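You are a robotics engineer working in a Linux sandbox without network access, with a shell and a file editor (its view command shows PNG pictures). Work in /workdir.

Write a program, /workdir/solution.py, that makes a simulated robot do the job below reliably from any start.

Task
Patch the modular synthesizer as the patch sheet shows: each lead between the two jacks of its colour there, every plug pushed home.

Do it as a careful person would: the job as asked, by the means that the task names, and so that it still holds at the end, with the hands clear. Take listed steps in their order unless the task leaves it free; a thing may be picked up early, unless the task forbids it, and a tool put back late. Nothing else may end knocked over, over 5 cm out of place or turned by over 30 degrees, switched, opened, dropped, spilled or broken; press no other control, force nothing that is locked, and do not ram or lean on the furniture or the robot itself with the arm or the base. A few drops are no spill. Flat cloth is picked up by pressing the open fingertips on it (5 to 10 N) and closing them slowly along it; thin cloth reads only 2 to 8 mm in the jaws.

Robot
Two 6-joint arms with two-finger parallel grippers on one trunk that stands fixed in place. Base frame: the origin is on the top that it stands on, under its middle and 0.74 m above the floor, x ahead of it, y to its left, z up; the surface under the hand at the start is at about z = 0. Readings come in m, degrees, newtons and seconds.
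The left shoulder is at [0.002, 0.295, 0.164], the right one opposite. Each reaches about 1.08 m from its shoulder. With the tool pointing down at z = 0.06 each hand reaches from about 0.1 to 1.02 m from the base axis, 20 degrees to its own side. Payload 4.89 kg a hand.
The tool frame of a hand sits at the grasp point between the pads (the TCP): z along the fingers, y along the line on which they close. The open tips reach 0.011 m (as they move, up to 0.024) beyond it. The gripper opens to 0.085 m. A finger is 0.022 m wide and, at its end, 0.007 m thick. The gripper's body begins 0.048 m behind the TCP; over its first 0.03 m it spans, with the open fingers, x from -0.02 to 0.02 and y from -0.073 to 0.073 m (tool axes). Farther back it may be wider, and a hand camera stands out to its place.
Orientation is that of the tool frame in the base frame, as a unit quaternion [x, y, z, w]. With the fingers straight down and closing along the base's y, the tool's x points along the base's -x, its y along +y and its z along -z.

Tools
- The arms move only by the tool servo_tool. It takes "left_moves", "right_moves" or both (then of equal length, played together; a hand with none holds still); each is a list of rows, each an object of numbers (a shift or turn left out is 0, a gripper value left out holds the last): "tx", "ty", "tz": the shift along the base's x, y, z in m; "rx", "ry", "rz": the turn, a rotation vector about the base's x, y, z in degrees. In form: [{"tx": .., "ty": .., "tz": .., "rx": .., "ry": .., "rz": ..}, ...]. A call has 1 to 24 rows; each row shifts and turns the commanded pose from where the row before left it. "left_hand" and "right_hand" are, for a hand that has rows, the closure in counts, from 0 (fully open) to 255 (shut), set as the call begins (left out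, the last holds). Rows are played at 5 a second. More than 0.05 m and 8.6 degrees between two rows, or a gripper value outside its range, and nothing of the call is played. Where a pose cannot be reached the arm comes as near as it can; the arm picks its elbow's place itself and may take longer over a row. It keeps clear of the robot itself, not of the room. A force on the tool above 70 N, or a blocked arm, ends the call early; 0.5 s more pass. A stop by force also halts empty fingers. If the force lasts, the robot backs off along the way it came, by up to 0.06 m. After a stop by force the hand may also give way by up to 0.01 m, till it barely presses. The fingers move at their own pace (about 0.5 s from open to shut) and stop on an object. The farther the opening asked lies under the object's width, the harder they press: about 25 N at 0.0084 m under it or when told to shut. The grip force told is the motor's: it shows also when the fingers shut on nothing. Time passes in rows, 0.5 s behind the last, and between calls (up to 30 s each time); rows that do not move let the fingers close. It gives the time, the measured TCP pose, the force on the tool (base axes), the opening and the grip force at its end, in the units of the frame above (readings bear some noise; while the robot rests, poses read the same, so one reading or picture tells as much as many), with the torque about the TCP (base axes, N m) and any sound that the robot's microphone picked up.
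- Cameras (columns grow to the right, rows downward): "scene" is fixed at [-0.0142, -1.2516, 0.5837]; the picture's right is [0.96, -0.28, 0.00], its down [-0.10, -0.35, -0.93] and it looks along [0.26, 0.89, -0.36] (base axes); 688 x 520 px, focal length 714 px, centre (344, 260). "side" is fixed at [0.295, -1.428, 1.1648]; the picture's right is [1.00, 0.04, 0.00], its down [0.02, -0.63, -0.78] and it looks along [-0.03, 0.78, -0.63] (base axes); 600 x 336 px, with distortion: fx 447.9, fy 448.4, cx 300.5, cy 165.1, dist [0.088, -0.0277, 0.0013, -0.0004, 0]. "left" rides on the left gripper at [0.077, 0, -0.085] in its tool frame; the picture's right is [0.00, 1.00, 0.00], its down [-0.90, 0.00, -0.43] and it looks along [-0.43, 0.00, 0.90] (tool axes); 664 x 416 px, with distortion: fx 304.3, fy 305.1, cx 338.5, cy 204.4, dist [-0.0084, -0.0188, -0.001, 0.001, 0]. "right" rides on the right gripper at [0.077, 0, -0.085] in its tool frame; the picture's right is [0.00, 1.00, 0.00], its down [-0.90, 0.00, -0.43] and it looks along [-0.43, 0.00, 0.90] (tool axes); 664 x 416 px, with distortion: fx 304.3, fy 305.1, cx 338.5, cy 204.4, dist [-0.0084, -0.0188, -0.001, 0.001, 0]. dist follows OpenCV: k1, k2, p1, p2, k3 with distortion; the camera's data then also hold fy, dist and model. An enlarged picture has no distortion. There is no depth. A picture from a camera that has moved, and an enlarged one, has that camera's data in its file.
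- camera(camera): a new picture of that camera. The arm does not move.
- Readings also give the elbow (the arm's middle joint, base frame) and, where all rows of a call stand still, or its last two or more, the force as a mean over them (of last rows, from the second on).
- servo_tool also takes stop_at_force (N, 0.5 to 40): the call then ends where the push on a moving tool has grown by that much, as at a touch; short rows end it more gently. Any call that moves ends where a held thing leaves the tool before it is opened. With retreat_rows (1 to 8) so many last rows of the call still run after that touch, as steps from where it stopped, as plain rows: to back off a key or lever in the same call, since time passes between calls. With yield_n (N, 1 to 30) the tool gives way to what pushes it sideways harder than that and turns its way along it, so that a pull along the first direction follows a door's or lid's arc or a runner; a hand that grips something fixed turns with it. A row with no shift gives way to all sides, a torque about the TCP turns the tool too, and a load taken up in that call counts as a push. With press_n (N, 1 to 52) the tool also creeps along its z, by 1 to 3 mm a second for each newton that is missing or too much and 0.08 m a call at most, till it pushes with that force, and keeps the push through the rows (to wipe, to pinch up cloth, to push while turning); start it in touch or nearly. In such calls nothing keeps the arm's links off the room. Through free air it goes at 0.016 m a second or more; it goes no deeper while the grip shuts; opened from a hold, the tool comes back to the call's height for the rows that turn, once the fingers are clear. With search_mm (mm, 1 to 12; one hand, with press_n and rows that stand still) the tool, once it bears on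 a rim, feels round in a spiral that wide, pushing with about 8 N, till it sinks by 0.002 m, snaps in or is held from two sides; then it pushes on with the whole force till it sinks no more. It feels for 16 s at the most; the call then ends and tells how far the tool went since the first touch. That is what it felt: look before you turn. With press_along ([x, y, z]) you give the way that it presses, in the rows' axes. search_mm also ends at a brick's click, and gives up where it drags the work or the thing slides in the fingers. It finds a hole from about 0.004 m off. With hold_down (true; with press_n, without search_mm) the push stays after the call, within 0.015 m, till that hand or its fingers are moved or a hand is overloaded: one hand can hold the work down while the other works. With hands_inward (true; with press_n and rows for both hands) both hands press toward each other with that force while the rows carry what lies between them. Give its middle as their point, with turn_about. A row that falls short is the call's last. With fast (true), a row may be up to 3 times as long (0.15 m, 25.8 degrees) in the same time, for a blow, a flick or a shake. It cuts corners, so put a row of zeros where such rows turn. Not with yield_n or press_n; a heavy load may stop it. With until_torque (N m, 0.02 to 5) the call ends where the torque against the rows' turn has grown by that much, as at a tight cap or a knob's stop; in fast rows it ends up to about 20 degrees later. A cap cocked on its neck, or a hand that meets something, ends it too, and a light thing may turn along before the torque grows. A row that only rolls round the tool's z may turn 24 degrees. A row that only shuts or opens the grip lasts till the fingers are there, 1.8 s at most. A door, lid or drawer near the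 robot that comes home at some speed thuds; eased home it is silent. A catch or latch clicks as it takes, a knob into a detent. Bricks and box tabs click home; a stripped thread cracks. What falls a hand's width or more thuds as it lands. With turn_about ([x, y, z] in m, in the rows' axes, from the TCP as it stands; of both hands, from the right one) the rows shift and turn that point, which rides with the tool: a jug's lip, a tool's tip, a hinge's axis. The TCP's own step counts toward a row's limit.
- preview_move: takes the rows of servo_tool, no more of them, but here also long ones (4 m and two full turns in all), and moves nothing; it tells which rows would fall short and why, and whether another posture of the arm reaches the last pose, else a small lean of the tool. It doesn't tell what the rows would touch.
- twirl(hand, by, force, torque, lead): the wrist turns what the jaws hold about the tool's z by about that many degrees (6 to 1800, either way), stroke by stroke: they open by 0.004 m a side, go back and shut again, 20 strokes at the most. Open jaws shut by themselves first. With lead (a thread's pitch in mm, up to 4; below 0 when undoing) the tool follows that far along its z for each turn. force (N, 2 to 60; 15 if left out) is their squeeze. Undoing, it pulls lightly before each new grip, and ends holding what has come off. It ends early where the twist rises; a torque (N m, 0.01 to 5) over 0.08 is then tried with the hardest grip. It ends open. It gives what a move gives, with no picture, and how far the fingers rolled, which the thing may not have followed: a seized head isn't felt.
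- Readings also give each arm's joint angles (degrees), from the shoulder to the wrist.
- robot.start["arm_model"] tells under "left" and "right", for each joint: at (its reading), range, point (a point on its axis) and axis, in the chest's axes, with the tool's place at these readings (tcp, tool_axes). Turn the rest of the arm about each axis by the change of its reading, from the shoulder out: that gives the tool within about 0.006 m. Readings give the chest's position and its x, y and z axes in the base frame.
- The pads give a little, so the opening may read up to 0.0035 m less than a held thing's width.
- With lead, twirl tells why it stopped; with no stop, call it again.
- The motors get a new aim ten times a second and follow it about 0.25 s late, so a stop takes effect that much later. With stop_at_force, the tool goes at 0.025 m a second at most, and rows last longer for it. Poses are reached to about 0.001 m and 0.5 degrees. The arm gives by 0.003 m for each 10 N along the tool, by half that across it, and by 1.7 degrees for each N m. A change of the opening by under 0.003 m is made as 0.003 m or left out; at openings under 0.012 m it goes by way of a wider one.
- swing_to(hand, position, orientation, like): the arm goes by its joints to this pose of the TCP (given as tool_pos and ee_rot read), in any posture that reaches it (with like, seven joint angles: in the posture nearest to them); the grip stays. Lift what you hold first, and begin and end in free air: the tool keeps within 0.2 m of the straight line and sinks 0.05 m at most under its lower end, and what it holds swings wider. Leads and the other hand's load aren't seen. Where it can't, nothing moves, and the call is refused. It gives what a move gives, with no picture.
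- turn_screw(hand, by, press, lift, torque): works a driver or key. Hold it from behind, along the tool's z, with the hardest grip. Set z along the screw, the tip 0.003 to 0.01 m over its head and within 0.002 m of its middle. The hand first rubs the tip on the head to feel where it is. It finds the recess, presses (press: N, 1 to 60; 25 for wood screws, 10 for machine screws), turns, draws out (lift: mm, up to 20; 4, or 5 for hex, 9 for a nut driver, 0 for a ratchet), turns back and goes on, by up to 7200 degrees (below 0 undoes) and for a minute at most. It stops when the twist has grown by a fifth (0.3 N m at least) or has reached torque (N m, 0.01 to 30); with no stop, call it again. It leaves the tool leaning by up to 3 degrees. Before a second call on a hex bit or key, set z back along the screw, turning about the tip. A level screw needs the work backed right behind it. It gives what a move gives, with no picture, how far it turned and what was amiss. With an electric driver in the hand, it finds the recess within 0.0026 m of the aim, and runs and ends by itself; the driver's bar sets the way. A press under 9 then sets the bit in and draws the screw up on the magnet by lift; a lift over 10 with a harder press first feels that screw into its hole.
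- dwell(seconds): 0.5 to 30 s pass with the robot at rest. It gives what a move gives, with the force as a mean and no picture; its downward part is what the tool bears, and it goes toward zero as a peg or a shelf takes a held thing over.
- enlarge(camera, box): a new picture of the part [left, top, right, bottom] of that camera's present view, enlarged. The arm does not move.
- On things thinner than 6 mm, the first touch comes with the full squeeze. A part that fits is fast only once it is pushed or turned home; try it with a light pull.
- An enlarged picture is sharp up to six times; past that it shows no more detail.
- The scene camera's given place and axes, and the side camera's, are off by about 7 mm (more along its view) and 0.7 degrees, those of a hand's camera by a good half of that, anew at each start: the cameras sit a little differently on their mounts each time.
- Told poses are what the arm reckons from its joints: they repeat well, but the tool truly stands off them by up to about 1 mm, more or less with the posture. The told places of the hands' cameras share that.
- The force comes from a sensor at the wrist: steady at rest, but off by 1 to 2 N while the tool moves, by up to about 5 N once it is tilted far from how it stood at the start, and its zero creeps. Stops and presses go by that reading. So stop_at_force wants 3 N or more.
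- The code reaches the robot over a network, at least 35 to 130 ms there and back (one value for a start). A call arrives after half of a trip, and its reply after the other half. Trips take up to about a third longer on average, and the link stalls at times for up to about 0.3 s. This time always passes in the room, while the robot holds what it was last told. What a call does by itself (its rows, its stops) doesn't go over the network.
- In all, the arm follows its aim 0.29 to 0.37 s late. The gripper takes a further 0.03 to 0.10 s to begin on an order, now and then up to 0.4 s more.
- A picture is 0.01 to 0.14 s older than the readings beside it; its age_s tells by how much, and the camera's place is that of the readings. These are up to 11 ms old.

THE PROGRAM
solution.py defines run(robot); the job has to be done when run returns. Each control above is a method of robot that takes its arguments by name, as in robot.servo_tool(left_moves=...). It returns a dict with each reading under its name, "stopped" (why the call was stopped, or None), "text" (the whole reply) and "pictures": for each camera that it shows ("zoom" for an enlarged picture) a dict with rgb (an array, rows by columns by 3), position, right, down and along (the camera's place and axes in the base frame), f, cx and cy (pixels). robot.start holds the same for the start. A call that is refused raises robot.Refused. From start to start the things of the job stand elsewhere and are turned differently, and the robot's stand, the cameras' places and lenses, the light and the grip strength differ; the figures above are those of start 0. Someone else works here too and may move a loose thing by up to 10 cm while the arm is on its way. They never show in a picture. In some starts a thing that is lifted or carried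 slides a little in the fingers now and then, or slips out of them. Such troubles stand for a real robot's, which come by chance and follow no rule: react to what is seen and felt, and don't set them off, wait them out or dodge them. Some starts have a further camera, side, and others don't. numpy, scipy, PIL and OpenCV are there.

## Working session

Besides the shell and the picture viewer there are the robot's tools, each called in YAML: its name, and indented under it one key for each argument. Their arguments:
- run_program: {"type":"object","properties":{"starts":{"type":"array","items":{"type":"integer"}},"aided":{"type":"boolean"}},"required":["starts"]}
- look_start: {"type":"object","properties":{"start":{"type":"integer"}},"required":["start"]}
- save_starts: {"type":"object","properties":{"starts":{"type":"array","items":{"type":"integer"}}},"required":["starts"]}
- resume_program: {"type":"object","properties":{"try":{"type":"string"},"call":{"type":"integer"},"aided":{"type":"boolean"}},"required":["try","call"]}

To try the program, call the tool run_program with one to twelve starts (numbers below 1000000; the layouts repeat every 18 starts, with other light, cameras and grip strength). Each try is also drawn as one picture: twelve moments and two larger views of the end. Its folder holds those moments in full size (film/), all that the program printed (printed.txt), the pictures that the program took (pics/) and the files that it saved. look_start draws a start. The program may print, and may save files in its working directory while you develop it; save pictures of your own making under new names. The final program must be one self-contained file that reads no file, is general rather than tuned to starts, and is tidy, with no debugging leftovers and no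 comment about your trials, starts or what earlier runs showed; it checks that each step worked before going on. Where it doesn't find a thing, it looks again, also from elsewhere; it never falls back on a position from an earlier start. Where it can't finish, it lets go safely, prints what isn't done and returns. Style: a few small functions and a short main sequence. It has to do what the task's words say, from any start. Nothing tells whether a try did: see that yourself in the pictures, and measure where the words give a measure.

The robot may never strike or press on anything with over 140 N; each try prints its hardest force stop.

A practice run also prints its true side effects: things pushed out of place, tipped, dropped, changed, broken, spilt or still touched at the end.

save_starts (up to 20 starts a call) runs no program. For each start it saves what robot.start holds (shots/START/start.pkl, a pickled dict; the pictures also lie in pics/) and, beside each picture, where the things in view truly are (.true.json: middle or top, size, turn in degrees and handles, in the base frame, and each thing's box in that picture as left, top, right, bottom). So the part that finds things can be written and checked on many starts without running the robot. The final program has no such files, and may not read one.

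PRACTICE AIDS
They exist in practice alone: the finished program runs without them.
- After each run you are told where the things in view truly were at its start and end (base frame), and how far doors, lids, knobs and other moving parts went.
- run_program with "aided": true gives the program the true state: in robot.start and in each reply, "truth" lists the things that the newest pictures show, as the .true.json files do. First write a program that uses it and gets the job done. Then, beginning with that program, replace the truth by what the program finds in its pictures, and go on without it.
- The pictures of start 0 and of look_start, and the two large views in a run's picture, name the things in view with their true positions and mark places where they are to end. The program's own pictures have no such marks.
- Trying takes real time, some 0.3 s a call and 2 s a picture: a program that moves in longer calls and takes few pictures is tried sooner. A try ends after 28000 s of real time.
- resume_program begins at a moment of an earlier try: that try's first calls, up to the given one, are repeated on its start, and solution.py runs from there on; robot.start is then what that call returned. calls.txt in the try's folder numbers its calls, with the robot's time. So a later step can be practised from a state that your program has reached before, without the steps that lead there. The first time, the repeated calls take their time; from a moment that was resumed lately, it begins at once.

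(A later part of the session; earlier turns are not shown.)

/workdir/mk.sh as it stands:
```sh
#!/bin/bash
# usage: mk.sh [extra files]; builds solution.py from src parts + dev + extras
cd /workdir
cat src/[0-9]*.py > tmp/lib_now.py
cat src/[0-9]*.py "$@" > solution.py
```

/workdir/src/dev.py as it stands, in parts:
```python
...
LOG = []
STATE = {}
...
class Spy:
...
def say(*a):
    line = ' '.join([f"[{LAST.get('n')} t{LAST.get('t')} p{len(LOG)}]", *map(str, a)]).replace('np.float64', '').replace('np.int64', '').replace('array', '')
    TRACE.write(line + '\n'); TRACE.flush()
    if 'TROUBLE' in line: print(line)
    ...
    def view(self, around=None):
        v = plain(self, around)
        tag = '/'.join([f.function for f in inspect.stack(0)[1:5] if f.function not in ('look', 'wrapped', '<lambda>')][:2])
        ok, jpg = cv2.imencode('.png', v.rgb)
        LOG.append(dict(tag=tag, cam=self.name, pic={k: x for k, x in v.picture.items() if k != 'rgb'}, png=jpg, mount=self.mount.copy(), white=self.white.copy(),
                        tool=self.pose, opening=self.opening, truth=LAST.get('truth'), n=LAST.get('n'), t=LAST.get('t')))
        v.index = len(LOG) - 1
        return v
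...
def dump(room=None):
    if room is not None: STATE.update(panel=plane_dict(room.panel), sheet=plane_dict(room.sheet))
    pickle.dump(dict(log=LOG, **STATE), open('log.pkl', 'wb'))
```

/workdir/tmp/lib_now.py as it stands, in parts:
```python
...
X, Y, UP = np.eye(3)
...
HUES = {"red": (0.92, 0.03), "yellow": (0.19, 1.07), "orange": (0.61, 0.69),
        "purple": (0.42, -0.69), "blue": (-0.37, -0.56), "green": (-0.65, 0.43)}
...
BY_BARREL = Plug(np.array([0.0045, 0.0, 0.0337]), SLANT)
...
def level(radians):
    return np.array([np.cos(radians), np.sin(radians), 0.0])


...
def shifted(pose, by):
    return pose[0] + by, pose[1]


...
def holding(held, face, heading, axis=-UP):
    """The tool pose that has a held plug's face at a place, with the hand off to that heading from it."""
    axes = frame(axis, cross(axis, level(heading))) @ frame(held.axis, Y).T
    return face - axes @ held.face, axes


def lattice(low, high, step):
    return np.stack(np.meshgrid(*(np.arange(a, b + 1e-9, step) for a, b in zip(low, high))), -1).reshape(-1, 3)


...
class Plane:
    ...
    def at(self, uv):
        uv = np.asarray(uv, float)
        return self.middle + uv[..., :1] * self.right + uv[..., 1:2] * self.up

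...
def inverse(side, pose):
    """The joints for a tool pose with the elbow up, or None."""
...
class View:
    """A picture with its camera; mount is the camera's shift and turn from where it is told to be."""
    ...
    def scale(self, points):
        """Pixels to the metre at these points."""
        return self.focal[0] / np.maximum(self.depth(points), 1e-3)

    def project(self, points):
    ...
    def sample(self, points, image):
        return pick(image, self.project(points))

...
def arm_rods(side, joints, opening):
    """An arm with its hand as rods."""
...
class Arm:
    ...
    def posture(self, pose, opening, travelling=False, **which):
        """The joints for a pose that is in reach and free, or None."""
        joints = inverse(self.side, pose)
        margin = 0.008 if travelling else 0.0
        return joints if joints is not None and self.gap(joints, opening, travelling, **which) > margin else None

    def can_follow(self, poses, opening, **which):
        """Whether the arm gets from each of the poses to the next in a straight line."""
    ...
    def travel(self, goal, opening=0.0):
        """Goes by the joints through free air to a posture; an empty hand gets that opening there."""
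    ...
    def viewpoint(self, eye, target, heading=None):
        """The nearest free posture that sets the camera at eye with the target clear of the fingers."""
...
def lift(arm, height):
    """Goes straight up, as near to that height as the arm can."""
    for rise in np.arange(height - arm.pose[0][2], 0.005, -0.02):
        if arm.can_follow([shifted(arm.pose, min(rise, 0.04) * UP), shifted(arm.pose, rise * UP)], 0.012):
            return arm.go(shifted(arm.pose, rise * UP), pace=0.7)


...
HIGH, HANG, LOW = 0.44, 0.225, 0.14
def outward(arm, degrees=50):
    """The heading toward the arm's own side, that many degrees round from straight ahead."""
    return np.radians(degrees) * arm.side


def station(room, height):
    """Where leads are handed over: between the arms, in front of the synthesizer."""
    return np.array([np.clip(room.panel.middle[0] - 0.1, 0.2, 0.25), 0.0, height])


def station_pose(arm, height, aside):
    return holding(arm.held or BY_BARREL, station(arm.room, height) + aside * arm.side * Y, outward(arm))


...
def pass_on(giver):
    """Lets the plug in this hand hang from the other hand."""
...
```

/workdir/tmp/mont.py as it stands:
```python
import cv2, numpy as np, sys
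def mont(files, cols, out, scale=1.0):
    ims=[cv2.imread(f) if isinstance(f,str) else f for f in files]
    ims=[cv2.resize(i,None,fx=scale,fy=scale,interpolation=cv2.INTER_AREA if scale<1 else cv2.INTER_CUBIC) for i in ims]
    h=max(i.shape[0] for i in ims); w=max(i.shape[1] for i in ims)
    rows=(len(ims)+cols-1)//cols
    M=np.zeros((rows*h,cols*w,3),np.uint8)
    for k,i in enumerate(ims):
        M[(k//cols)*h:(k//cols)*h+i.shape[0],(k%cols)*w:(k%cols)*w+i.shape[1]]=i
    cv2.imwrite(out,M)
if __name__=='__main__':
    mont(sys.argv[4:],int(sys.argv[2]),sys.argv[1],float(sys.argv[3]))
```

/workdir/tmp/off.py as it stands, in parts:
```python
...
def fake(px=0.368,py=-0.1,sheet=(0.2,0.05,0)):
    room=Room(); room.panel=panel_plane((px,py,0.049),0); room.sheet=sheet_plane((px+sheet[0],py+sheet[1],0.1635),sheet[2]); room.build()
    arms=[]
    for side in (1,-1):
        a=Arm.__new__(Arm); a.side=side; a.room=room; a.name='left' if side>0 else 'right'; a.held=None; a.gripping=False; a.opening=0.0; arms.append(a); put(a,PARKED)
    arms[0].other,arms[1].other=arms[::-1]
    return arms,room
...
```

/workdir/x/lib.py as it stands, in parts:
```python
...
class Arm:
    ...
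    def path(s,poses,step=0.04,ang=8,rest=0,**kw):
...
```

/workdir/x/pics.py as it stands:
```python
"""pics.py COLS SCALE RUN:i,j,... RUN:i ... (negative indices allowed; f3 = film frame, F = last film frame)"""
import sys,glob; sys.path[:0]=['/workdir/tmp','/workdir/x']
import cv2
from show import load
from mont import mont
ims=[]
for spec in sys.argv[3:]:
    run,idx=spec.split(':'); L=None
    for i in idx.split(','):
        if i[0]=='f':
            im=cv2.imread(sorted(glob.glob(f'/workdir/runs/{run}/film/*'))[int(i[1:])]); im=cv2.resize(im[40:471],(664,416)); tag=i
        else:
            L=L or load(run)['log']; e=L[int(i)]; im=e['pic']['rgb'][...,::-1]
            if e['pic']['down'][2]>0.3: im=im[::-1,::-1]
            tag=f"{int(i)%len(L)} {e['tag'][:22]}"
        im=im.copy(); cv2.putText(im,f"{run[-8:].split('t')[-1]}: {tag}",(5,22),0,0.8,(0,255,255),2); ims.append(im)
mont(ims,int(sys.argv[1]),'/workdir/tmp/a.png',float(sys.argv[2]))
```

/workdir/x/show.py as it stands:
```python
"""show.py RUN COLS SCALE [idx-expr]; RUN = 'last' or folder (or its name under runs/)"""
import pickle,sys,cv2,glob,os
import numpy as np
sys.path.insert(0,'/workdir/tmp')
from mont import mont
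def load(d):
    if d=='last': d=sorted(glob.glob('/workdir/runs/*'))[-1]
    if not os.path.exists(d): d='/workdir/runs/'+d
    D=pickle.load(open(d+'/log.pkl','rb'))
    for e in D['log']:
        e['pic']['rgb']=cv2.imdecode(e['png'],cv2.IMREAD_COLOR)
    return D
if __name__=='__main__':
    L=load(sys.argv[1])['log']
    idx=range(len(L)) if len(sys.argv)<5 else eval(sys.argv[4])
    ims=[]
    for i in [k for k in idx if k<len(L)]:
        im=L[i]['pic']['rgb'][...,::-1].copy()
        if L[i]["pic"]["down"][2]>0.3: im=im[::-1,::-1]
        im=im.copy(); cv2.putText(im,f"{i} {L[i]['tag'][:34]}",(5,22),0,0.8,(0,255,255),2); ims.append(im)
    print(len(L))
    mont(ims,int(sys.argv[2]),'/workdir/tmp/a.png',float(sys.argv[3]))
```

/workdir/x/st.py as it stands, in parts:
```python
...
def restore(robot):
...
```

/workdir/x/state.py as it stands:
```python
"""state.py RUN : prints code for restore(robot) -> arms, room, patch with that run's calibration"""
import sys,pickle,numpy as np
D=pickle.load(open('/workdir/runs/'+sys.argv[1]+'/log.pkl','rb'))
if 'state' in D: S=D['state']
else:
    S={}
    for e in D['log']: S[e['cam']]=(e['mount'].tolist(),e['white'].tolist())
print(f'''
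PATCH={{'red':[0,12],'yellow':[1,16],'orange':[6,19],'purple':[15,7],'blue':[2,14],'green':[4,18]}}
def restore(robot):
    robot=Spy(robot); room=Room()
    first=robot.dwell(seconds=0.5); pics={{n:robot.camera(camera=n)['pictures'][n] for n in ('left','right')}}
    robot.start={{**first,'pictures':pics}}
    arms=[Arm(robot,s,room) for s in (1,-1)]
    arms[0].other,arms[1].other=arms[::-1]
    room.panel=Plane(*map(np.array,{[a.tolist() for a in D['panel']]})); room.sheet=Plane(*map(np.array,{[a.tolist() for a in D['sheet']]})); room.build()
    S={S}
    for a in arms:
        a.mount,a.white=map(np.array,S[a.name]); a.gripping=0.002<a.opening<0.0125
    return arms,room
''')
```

View /workdir/tmp/a.png

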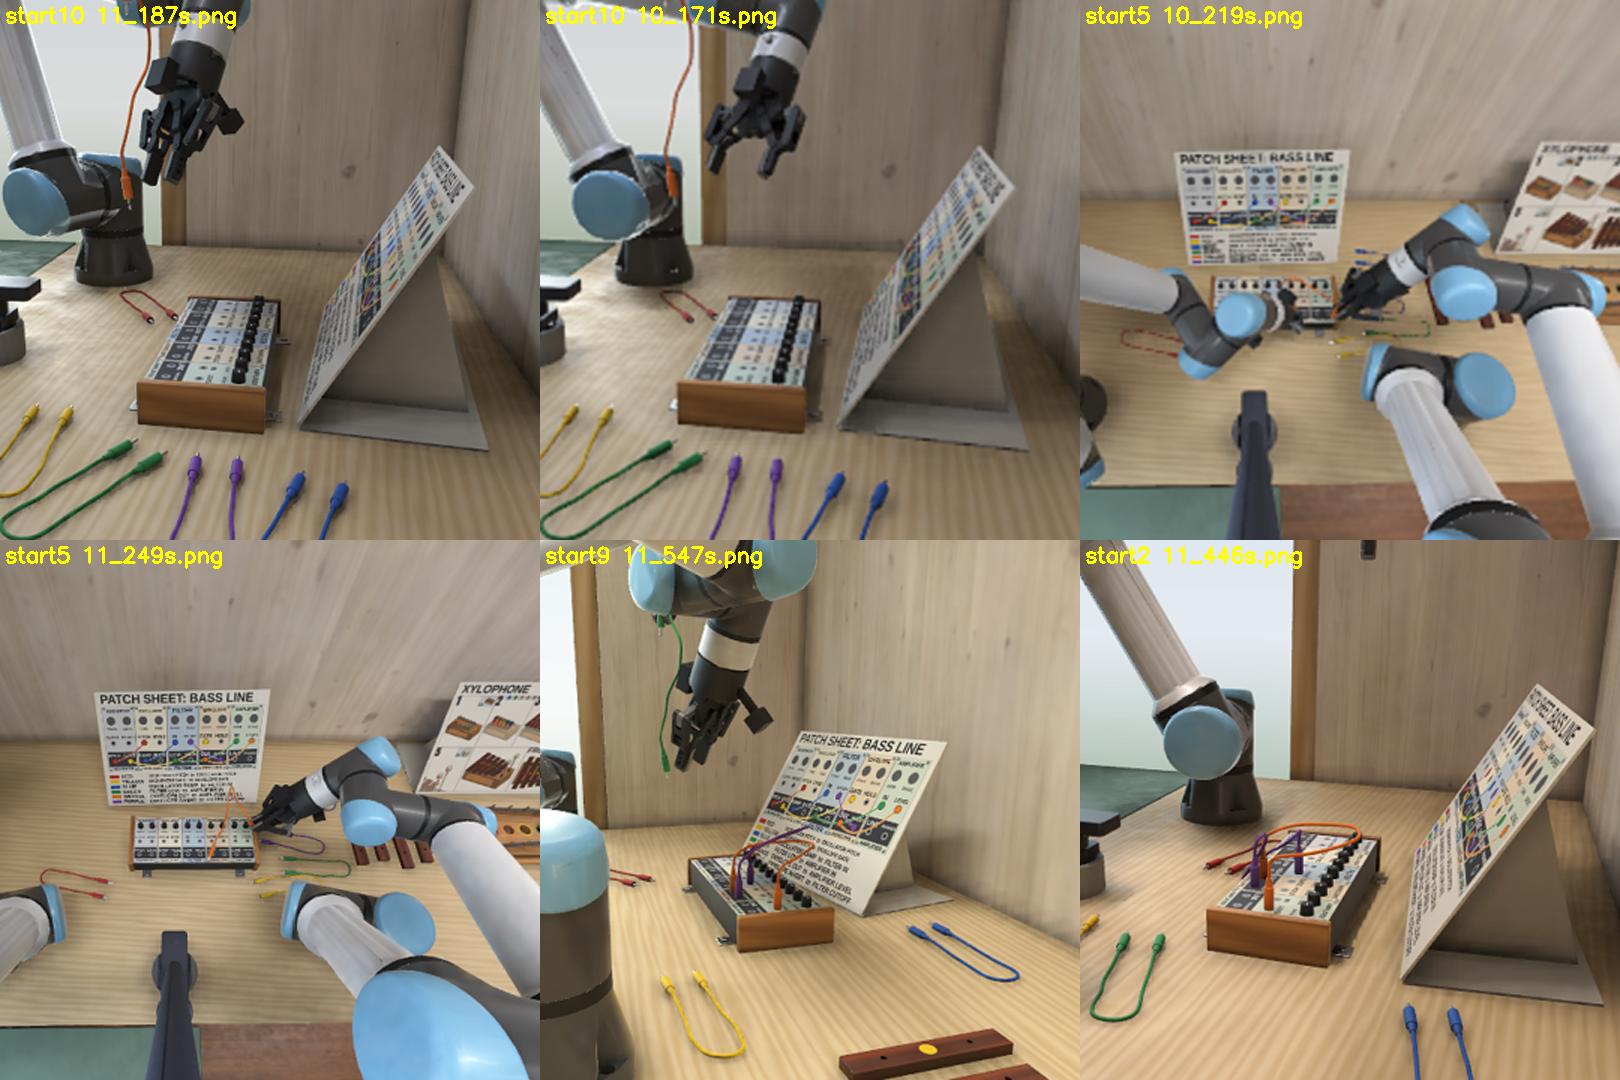

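```bash
cd /workdir && python x/state.py 020_start10 > x/st.py; cat > x/cord.py <<'E'
def cord_shape(arm,colour,views=None):
    c=station(arm.room,0.36)
    views=[]
    for d in (25,85,40,70):
        j=arm.viewpoint(c+0.33*level(outward(arm,d))+0.12*UP,c,outward(arm,d)-np.pi)
        if j is not None and len(views)<2:
            arm.travel(j,0.08); views.append(arm.view())
    P=lattice(c-(0.12,0.14,0.22),c+(0.12,0.14,0.2),0.003)
    m=np.min([v.sample(P,np.float32(np.linalg.norm(v.hue-HUES[colour],axis=2)<0.3)) for v in views],0)
    Q=P[m>0.5]; out=[]
    for z in np.arange(0.17,0.55,0.03):
        q=Q[np.abs(Q[:,2]-z)<0.004]
        if len(q): out.append(f"{z:.2f}:{np.round((np.median(q,0)-c)[:2]*1000).astype(int)}")
    say('CORD',*out)
E
cat > x/e7.py <<'E'
def run(robot):
    arms,room=restore(robot); L,R=arms; R.held=BY_BARREL
    try:
        pass_on(L)
        cord_shape(L,'orange')
    except Trouble as e: say('TROUBLE',e)
    finally: dump(room)
E
./mk.sh src/dev.py x/st.py x/cord.py x/e7.py
```

```text
(no output)
```

resume_program:
  try: "runs/020_start10"
  call: 80
  aided: true

```text
start 10: the program ran to its end; ended at 174 s after 11 calls; force stops 0; side effects: mod orange b is still touched; picture: runs/021_start10/film.png
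truly, at the start (base frame, m): red patch lead middle [0.149, 0.267, 0.003]; red plug middle [0.183, 0.176, 0.006], turned 173.0 degrees; red plug middle [0.217, 0.197, 0.006], turned 179.0 degrees; yellow patch lead middle [0.155, -0.263, 0.003]; yellow plug middle [0.129, -0.17, 0.006], turned 147.0 degrees; yellow plug middle [0.169, -0.167, 0.006], turned 21.0 degrees; blue patch lead middle [0.419, -0.36, 0.003]; blue plug middle [0.424, -0.263, 0.006], turned 42.0 degrees; blue plug middle [0.463, -0.274, 0.006], turned 137.0 degrees; green patch lead middle [0.22, -0.321, 0.003]; green plug middle [0.248, -0.228, 0.006], turned 1.0 degrees; green plug middle [0.284, -0.247, 0.006], turned 123.0 degrees; orange patch lead middle [0.34, 0.344, 0.003]; orange plug middle [0.302, 0.255, 0.006], turned 120.0 degrees; orange plug middle [0.342, 0.247, 0.006], turned 9.0 degrees; purple patch lead middle [0.35, -0.342, 0.003]
truly, at the end (base frame, m): red patch lead middle [0.149, 0.267, 0.003]; red plug middle [0.183, 0.176, 0.006], turned 173.0 degrees; red plug middle [0.217, 0.197, 0.006], turned 179.0 degrees; yellow patch lead middle [0.155, -0.263, 0.003]; yellow plug middle [0.129, -0.17, 0.006], turned 147.0 degrees; yellow plug middle [0.169, -0.167, 0.006], turned 21.0 degrees; blue patch lead middle [0.419, -0.36, 0.003]; blue plug middle [0.424, -0.263, 0.006], turned 42.0 degrees; blue plug middle [0.463, -0.274, 0.006], turned 137.0 degrees; green patch lead middle [0.22, -0.321, 0.003]; green plug middle [0.248, -0.228, 0.006], turned 1.0 degrees; green plug middle [0.284, -0.247, 0.006], turned 123.0 degrees; orange patch lead middle [0.216, 0.005, 0.394]; orange plug middle [0.207, 0.0, 0.236], turned 124.0 degrees; orange plug middle [0.216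, -0.038, 0.452], turned -139.0 degrees; purple patch lead middle [0.35, -0.342, 0.003]
```

```bash
cd /workdir; R=$(ls runs | tail -1); cat runs/$R/trace.txt | cut -c1-330; python x/pics.py 2 1 $R:0,1
```

```text
[11 t174.3 p2] CORD 0.23:[-9  1] 0.26:[-12   1] 0.29:[-6 64] 0.32:[-6 61] 0.35:[-3 16] 0.38:[ 6 43] 0.41:[ 9 31] 0.44:[ 6 21] 0.47:[2 3]
```

View /workdir/tmp/a.png

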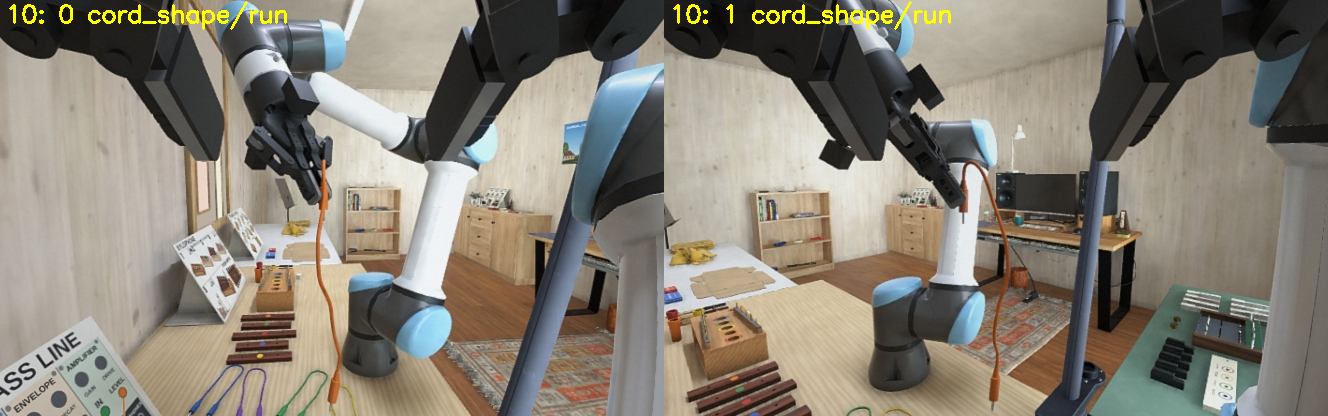

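```bash
cd /workdir && python x/state.py 020_start5 > x/st.py; cat >> x/cord.py <<'E'
def snap(robot,room,tag,cams=('scene','side'),half=0.2):
    for cam in cams:
        try: pic=robot.camera(camera=cam)['pictures'][cam] if cam not in STATE else STATE[cam]
        except Exception: continue
        STATE[cam]={k:x for k,x in pic.items()}
        v=View(pic,np.zeros(6),np.zeros(2)); c=room.panel.at((0.04,-0.03))+0.1*UP
        px=v.project(c); r=half*v.scale(c); h,w=v.rgb.shape[:2]
        box=[int(x) for x in (max(px[0]-r,0),max(px[1]-r*0.75,0),min(px[0]+r,w),min(px[1]+r*0.75,h))]
        z=robot.enlarge(camera=cam,box=box)['pictures']['zoom']
        LOG.append(dict(tag=tag,cam=cam,pic={k:x for k,x in z.items() if k!='rgb'},png=cv2.imencode('.png',cv2.resize(z['rgb'],(664,498))[41:457])[1],truth=None))
E
cat > x/e7.py <<'E'
def run(robot):
    arms,room=restore(robot); L,R=arms; R.held=BY_BARREL; room.plugged[6]='orange'
    try:
        snap(robot,room,'back'); R.view(); L.view()
        lift(L,0.25)
        snap(robot,room,'lifted'); R.view(); L.view()
    except Trouble as e: say('TROUBLE',e)
    finally: dump(room)
E
./mk.sh src/dev.py x/st.py x/cord.py x/e7.py; cat > tmp/t10.py <<'E'
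import sys; sys.path[:0]=['/workdir/tmp','/workdir/x']
from lib_now import *
from off import *
for px,py in ((0.268,0.05),(0.318,-0.05),(0.368,-0.1),(0.368,0.05)):
    arms,room=fake(px,py)
    for taker in arms:
        h=taker.other; j=inverse(h.side,station_pose(h,HIGH,0.04)); other=arm_rods(h.side,j,0.012)
        for z in (0.18,0.22):
            ok=[]
            for d in range(-10,170,10):
                g=holding(BY_BARREL,station(room,z)-0.02*X,outward(taker,d))
                a=shifted(g,0.05*level(outward(taker,d)))
                if taker.posture(a,0.04,other=other) is not None and taker.can_follow([a,g],0.04,other=other): ok.append(d)
            print(px,py,taker.name,z,ok)
E
cat tmp/off.py; python tmp/t10.py
```

```text
import sys; sys.path[:0]=['/workdir/tmp','/workdir/x']
from lib_now import *
import lib_now as M
np.set_printoptions(precision=4, suppress=True, linewidth=220)
def fake(px=0.368,py=-0.1,sheet=(0.2,0.05,0)):
    room=Room(); room.panel=panel_plane((px,py,0.049),0); room.sheet=sheet_plane((px+sheet[0],py+sheet[1],0.1635),sheet[2]); room.build()
    arms=[]
    for side in (1,-1):
        a=Arm.__new__(Arm); a.side=side; a.room=room; a.name='left' if side>0 else 'right'; a.held=None; a.gripping=False; a.opening=0.0; arms.append(a); put(a,PARKED)
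    arms[0].other,arms[1].other=arms[::-1]
    return arms,room
def put(a,j,opening=0.0):
    a.joints=np.array(j,float); a.pose=forward(a.side,a.joints)[0]; a.opening=opening; a.rods=arm_rods(a.side,a.joints,round(opening,2))
def parts(self,joints,opening,travelling=False):
    room = self.room
    (place, axes), rods = forward(self.side, joints)
    tips = place + finger_points(opening) @ axes.T
    hand = hand_balls(opening)
    hand = np.column_stack([place + hand[:, :3] @ axes.T, hand[:, 3]])
    links = link_balls(rods[3:]) + (0, 0, 0, 0.012)
    balls = np.vstack([hand, links])
    solids = room.hard + (room.soft if travelling else [])
    fixed = np.vstack([room.rods, room.plug_rods()])
    robot = np.vstack([self.other.rods, room.MAST, rods[:2]])
    g=rod_gaps(balls[:, :3], robot)-balls[:,3:]
    return dict(tipsolid=solid_gap(tips, 0, solids), ballsolid=solid_gap(balls[:, :3], balls[:, 3], solids + room.clutter),
               tipfixed=rod_gaps(tips, fixed).min(), tiprobot=rod_gaps(tips[::7], robot).min() - 0.02,
               handfixed=(rod_gaps(hand[:, :3], fixed).min(1) - hand[:, 3]).min(),
               ballrobot=g.min() - 0.015,
               handself=(rod_gaps(hand[:, :3], rods[2:5]).min(1) - hand[:, 3]).min() - 0.01,
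               linkself=(rod_gaps(links[:, :3], rods[2:3]).min(1) - links[:, 3]).reshape(7, -1)[:, 3:].min())
def worst(a,j,o,t=False):
    if j is None: return None
    p=parts(a,j,o,t); k=min(p,key=p.get); return k,round(float(p[k]),4)
0.268 0.05 left 0.18 [0, 10, 20, 30, 40, 50, 60, 70, 80, 90, 100, 110, 120, 130, 140, 150, 160]
0.268 0.05 left 0.22 [0, 10, 20, 30, 40, 50, 60, 70, 80, 90, 100, 110, 120, 130, 140, 150, 160]
0.268 0.05 right 0.18 [0, 10, 20, 30, 40, 50, 60, 70, 80, 90, 100, 110, 120, 130, 140, 150, 160]
0.268 0.05 right 0.22 [0, 10, 20, 30, 40, 50, 60, 70, 80, 90, 100, 110, 120, 130, 140, 150, 160]
0.318 -0.05 left 0.18 [0, 10, 20, 30, 40, 50, 60, 70, 80, 90, 150, 160]
0.318 -0.05 left 0.22 [0, 10, 20, 30, 40, 50, 60, 70, 80, 90, 160]
0.318 -0.05 right 0.18 [0, 10, 20, 30, 40, 50, 60, 70, 80, 90, 100, 110, 120, 130, 140, 150, 160]
0.318 -0.05 right 0.22 [0, 10, 20, 30, 40, 50, 60, 70, 80, 90, 100, 110, 120, 130, 140, 150, 160]
0.368 -0.1 left 0.18 [0, 10, 20, 30, 40, 50, 60, 70, 80]
0.368 -0.1 left 0.22 [10, 20, 30, 40, 50, 60, 70, 80]
0.368 -0.1 right 0.18 [0, 10, 20, 30, 40, 50, 60, 70, 80, 90, 100, 110, 120, 130, 140, 150, 160]
0.368 -0.1 right 0.22 [10, 20, 30, 40, 50, 60, 70, 80, 90, 100, 110, 120, 130, 140, 150, 160]
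0.368 0.05 left 0.18 [0, 10, 20, 30, 40, 50, 60, 70, 80, 90, 100, 110, 120, 130, 140, 150, 160]
0.368 0.05 left 0.22 [10, 20, 30, 40, 50, 60, 70, 80, 90, 100, 110, 120, 130, 140, 150, 160]
0.368 0.05 right 0.18 [0, 10, 20, 30, 40, 50, 60, 70, 80, 90, 100, 110, 120, 130, 140, 150, 160]
0.368 0.05 right 0.22 [10, 20, 30, 40, 50, 60, 70, 80, 90, 100, 110, 120, 130, 140, 150, 160]
```

resume_program:
  try: "runs/020_start5"
  call: 119
  aided: true

```text
start 5: the program ran to its end; ended at 242 s after 14 calls; force stops 0; side effects: mod orange b is still touched; mod orange lead is still touched; picture: runs/022_start5/film.png
truly, at the start (base frame, m): red patch lead middle [0.224, 0.276, 0.003]; red plug middle [0.182, 0.188, 0.006], turned 127.0 degrees; red plug middle [0.221, 0.179, 0.006], turned 133.0 degrees; yellow patch lead middle [0.212, -0.313, 0.003]; yellow plug middle [0.182, -0.225, 0.006], turned 172.0 degrees; yellow plug middle [0.22, -0.215, 0.006], turned 22.0 degrees; blue patch lead middle [0.462, -0.398, 0.003]; blue plug middle [0.455, -0.302, 0.006], turned 72.0 degrees; blue plug middle [0.495, -0.307, 0.006], turned 143.0 degrees; green patch lead middle [0.256, -0.394, 0.003]; green plug middle [0.242, -0.297, 0.006], turned 83.0 degrees; green plug middle [0.282, -0.3, 0.006], turned 148.0 degrees; orange patch lead middle [0.387, 0.31, 0.003]; orange plug middle [0.361, 0.217, 0.006], turned 128.0 degrees; orange plug middle [0.401, 0.214, 0.006], turned 17.0 degrees; purple patch lead middle [0.328, -0.342, 0.003]
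truly, at the end (base frame, m): red patch lead middle [0.224, 0.276, 0.003]; red plug middle [0.182, 0.188, 0.006], turned 127.0 degrees; red plug middle [0.221, 0.179, 0.006], turned 133.0 degrees; yellow patch lead middle [0.212, -0.313, 0.003]; yellow plug middle [0.182, -0.225, 0.006], turned 172.0 degrees; yellow plug middle [0.22, -0.215, 0.006], turned 22.0 degrees; blue patch lead middle [0.462, -0.398, 0.003]; blue plug middle [0.455, -0.302, 0.006], turned 72.0 degrees; blue plug middle [0.495, -0.307, 0.006], turned 143.0 degrees; green patch lead middle [0.256, -0.394, 0.003]; green plug middle [0.242, -0.297, 0.006], turned 83.0 degrees; green plug middle [0.282, -0.3, 0.006], turned 148.0 degrees; orange patch lead middle [0.263, -0.105, 0.186]; orange plug middle [0.276, -0.095, 0.059], turned -152.0 degrees; orange plug middle [0.226, -0.174, 0.153], turned -166.0 degrees; purple patch lead middle [0.328, -0.342, 0.003]
```

```bash
cd /workdir; R=$(ls runs | tail -1); cat runs/$R/trace.txt | cut -c1-330; python x/show.py last 3 0.8
```

```text
8
```

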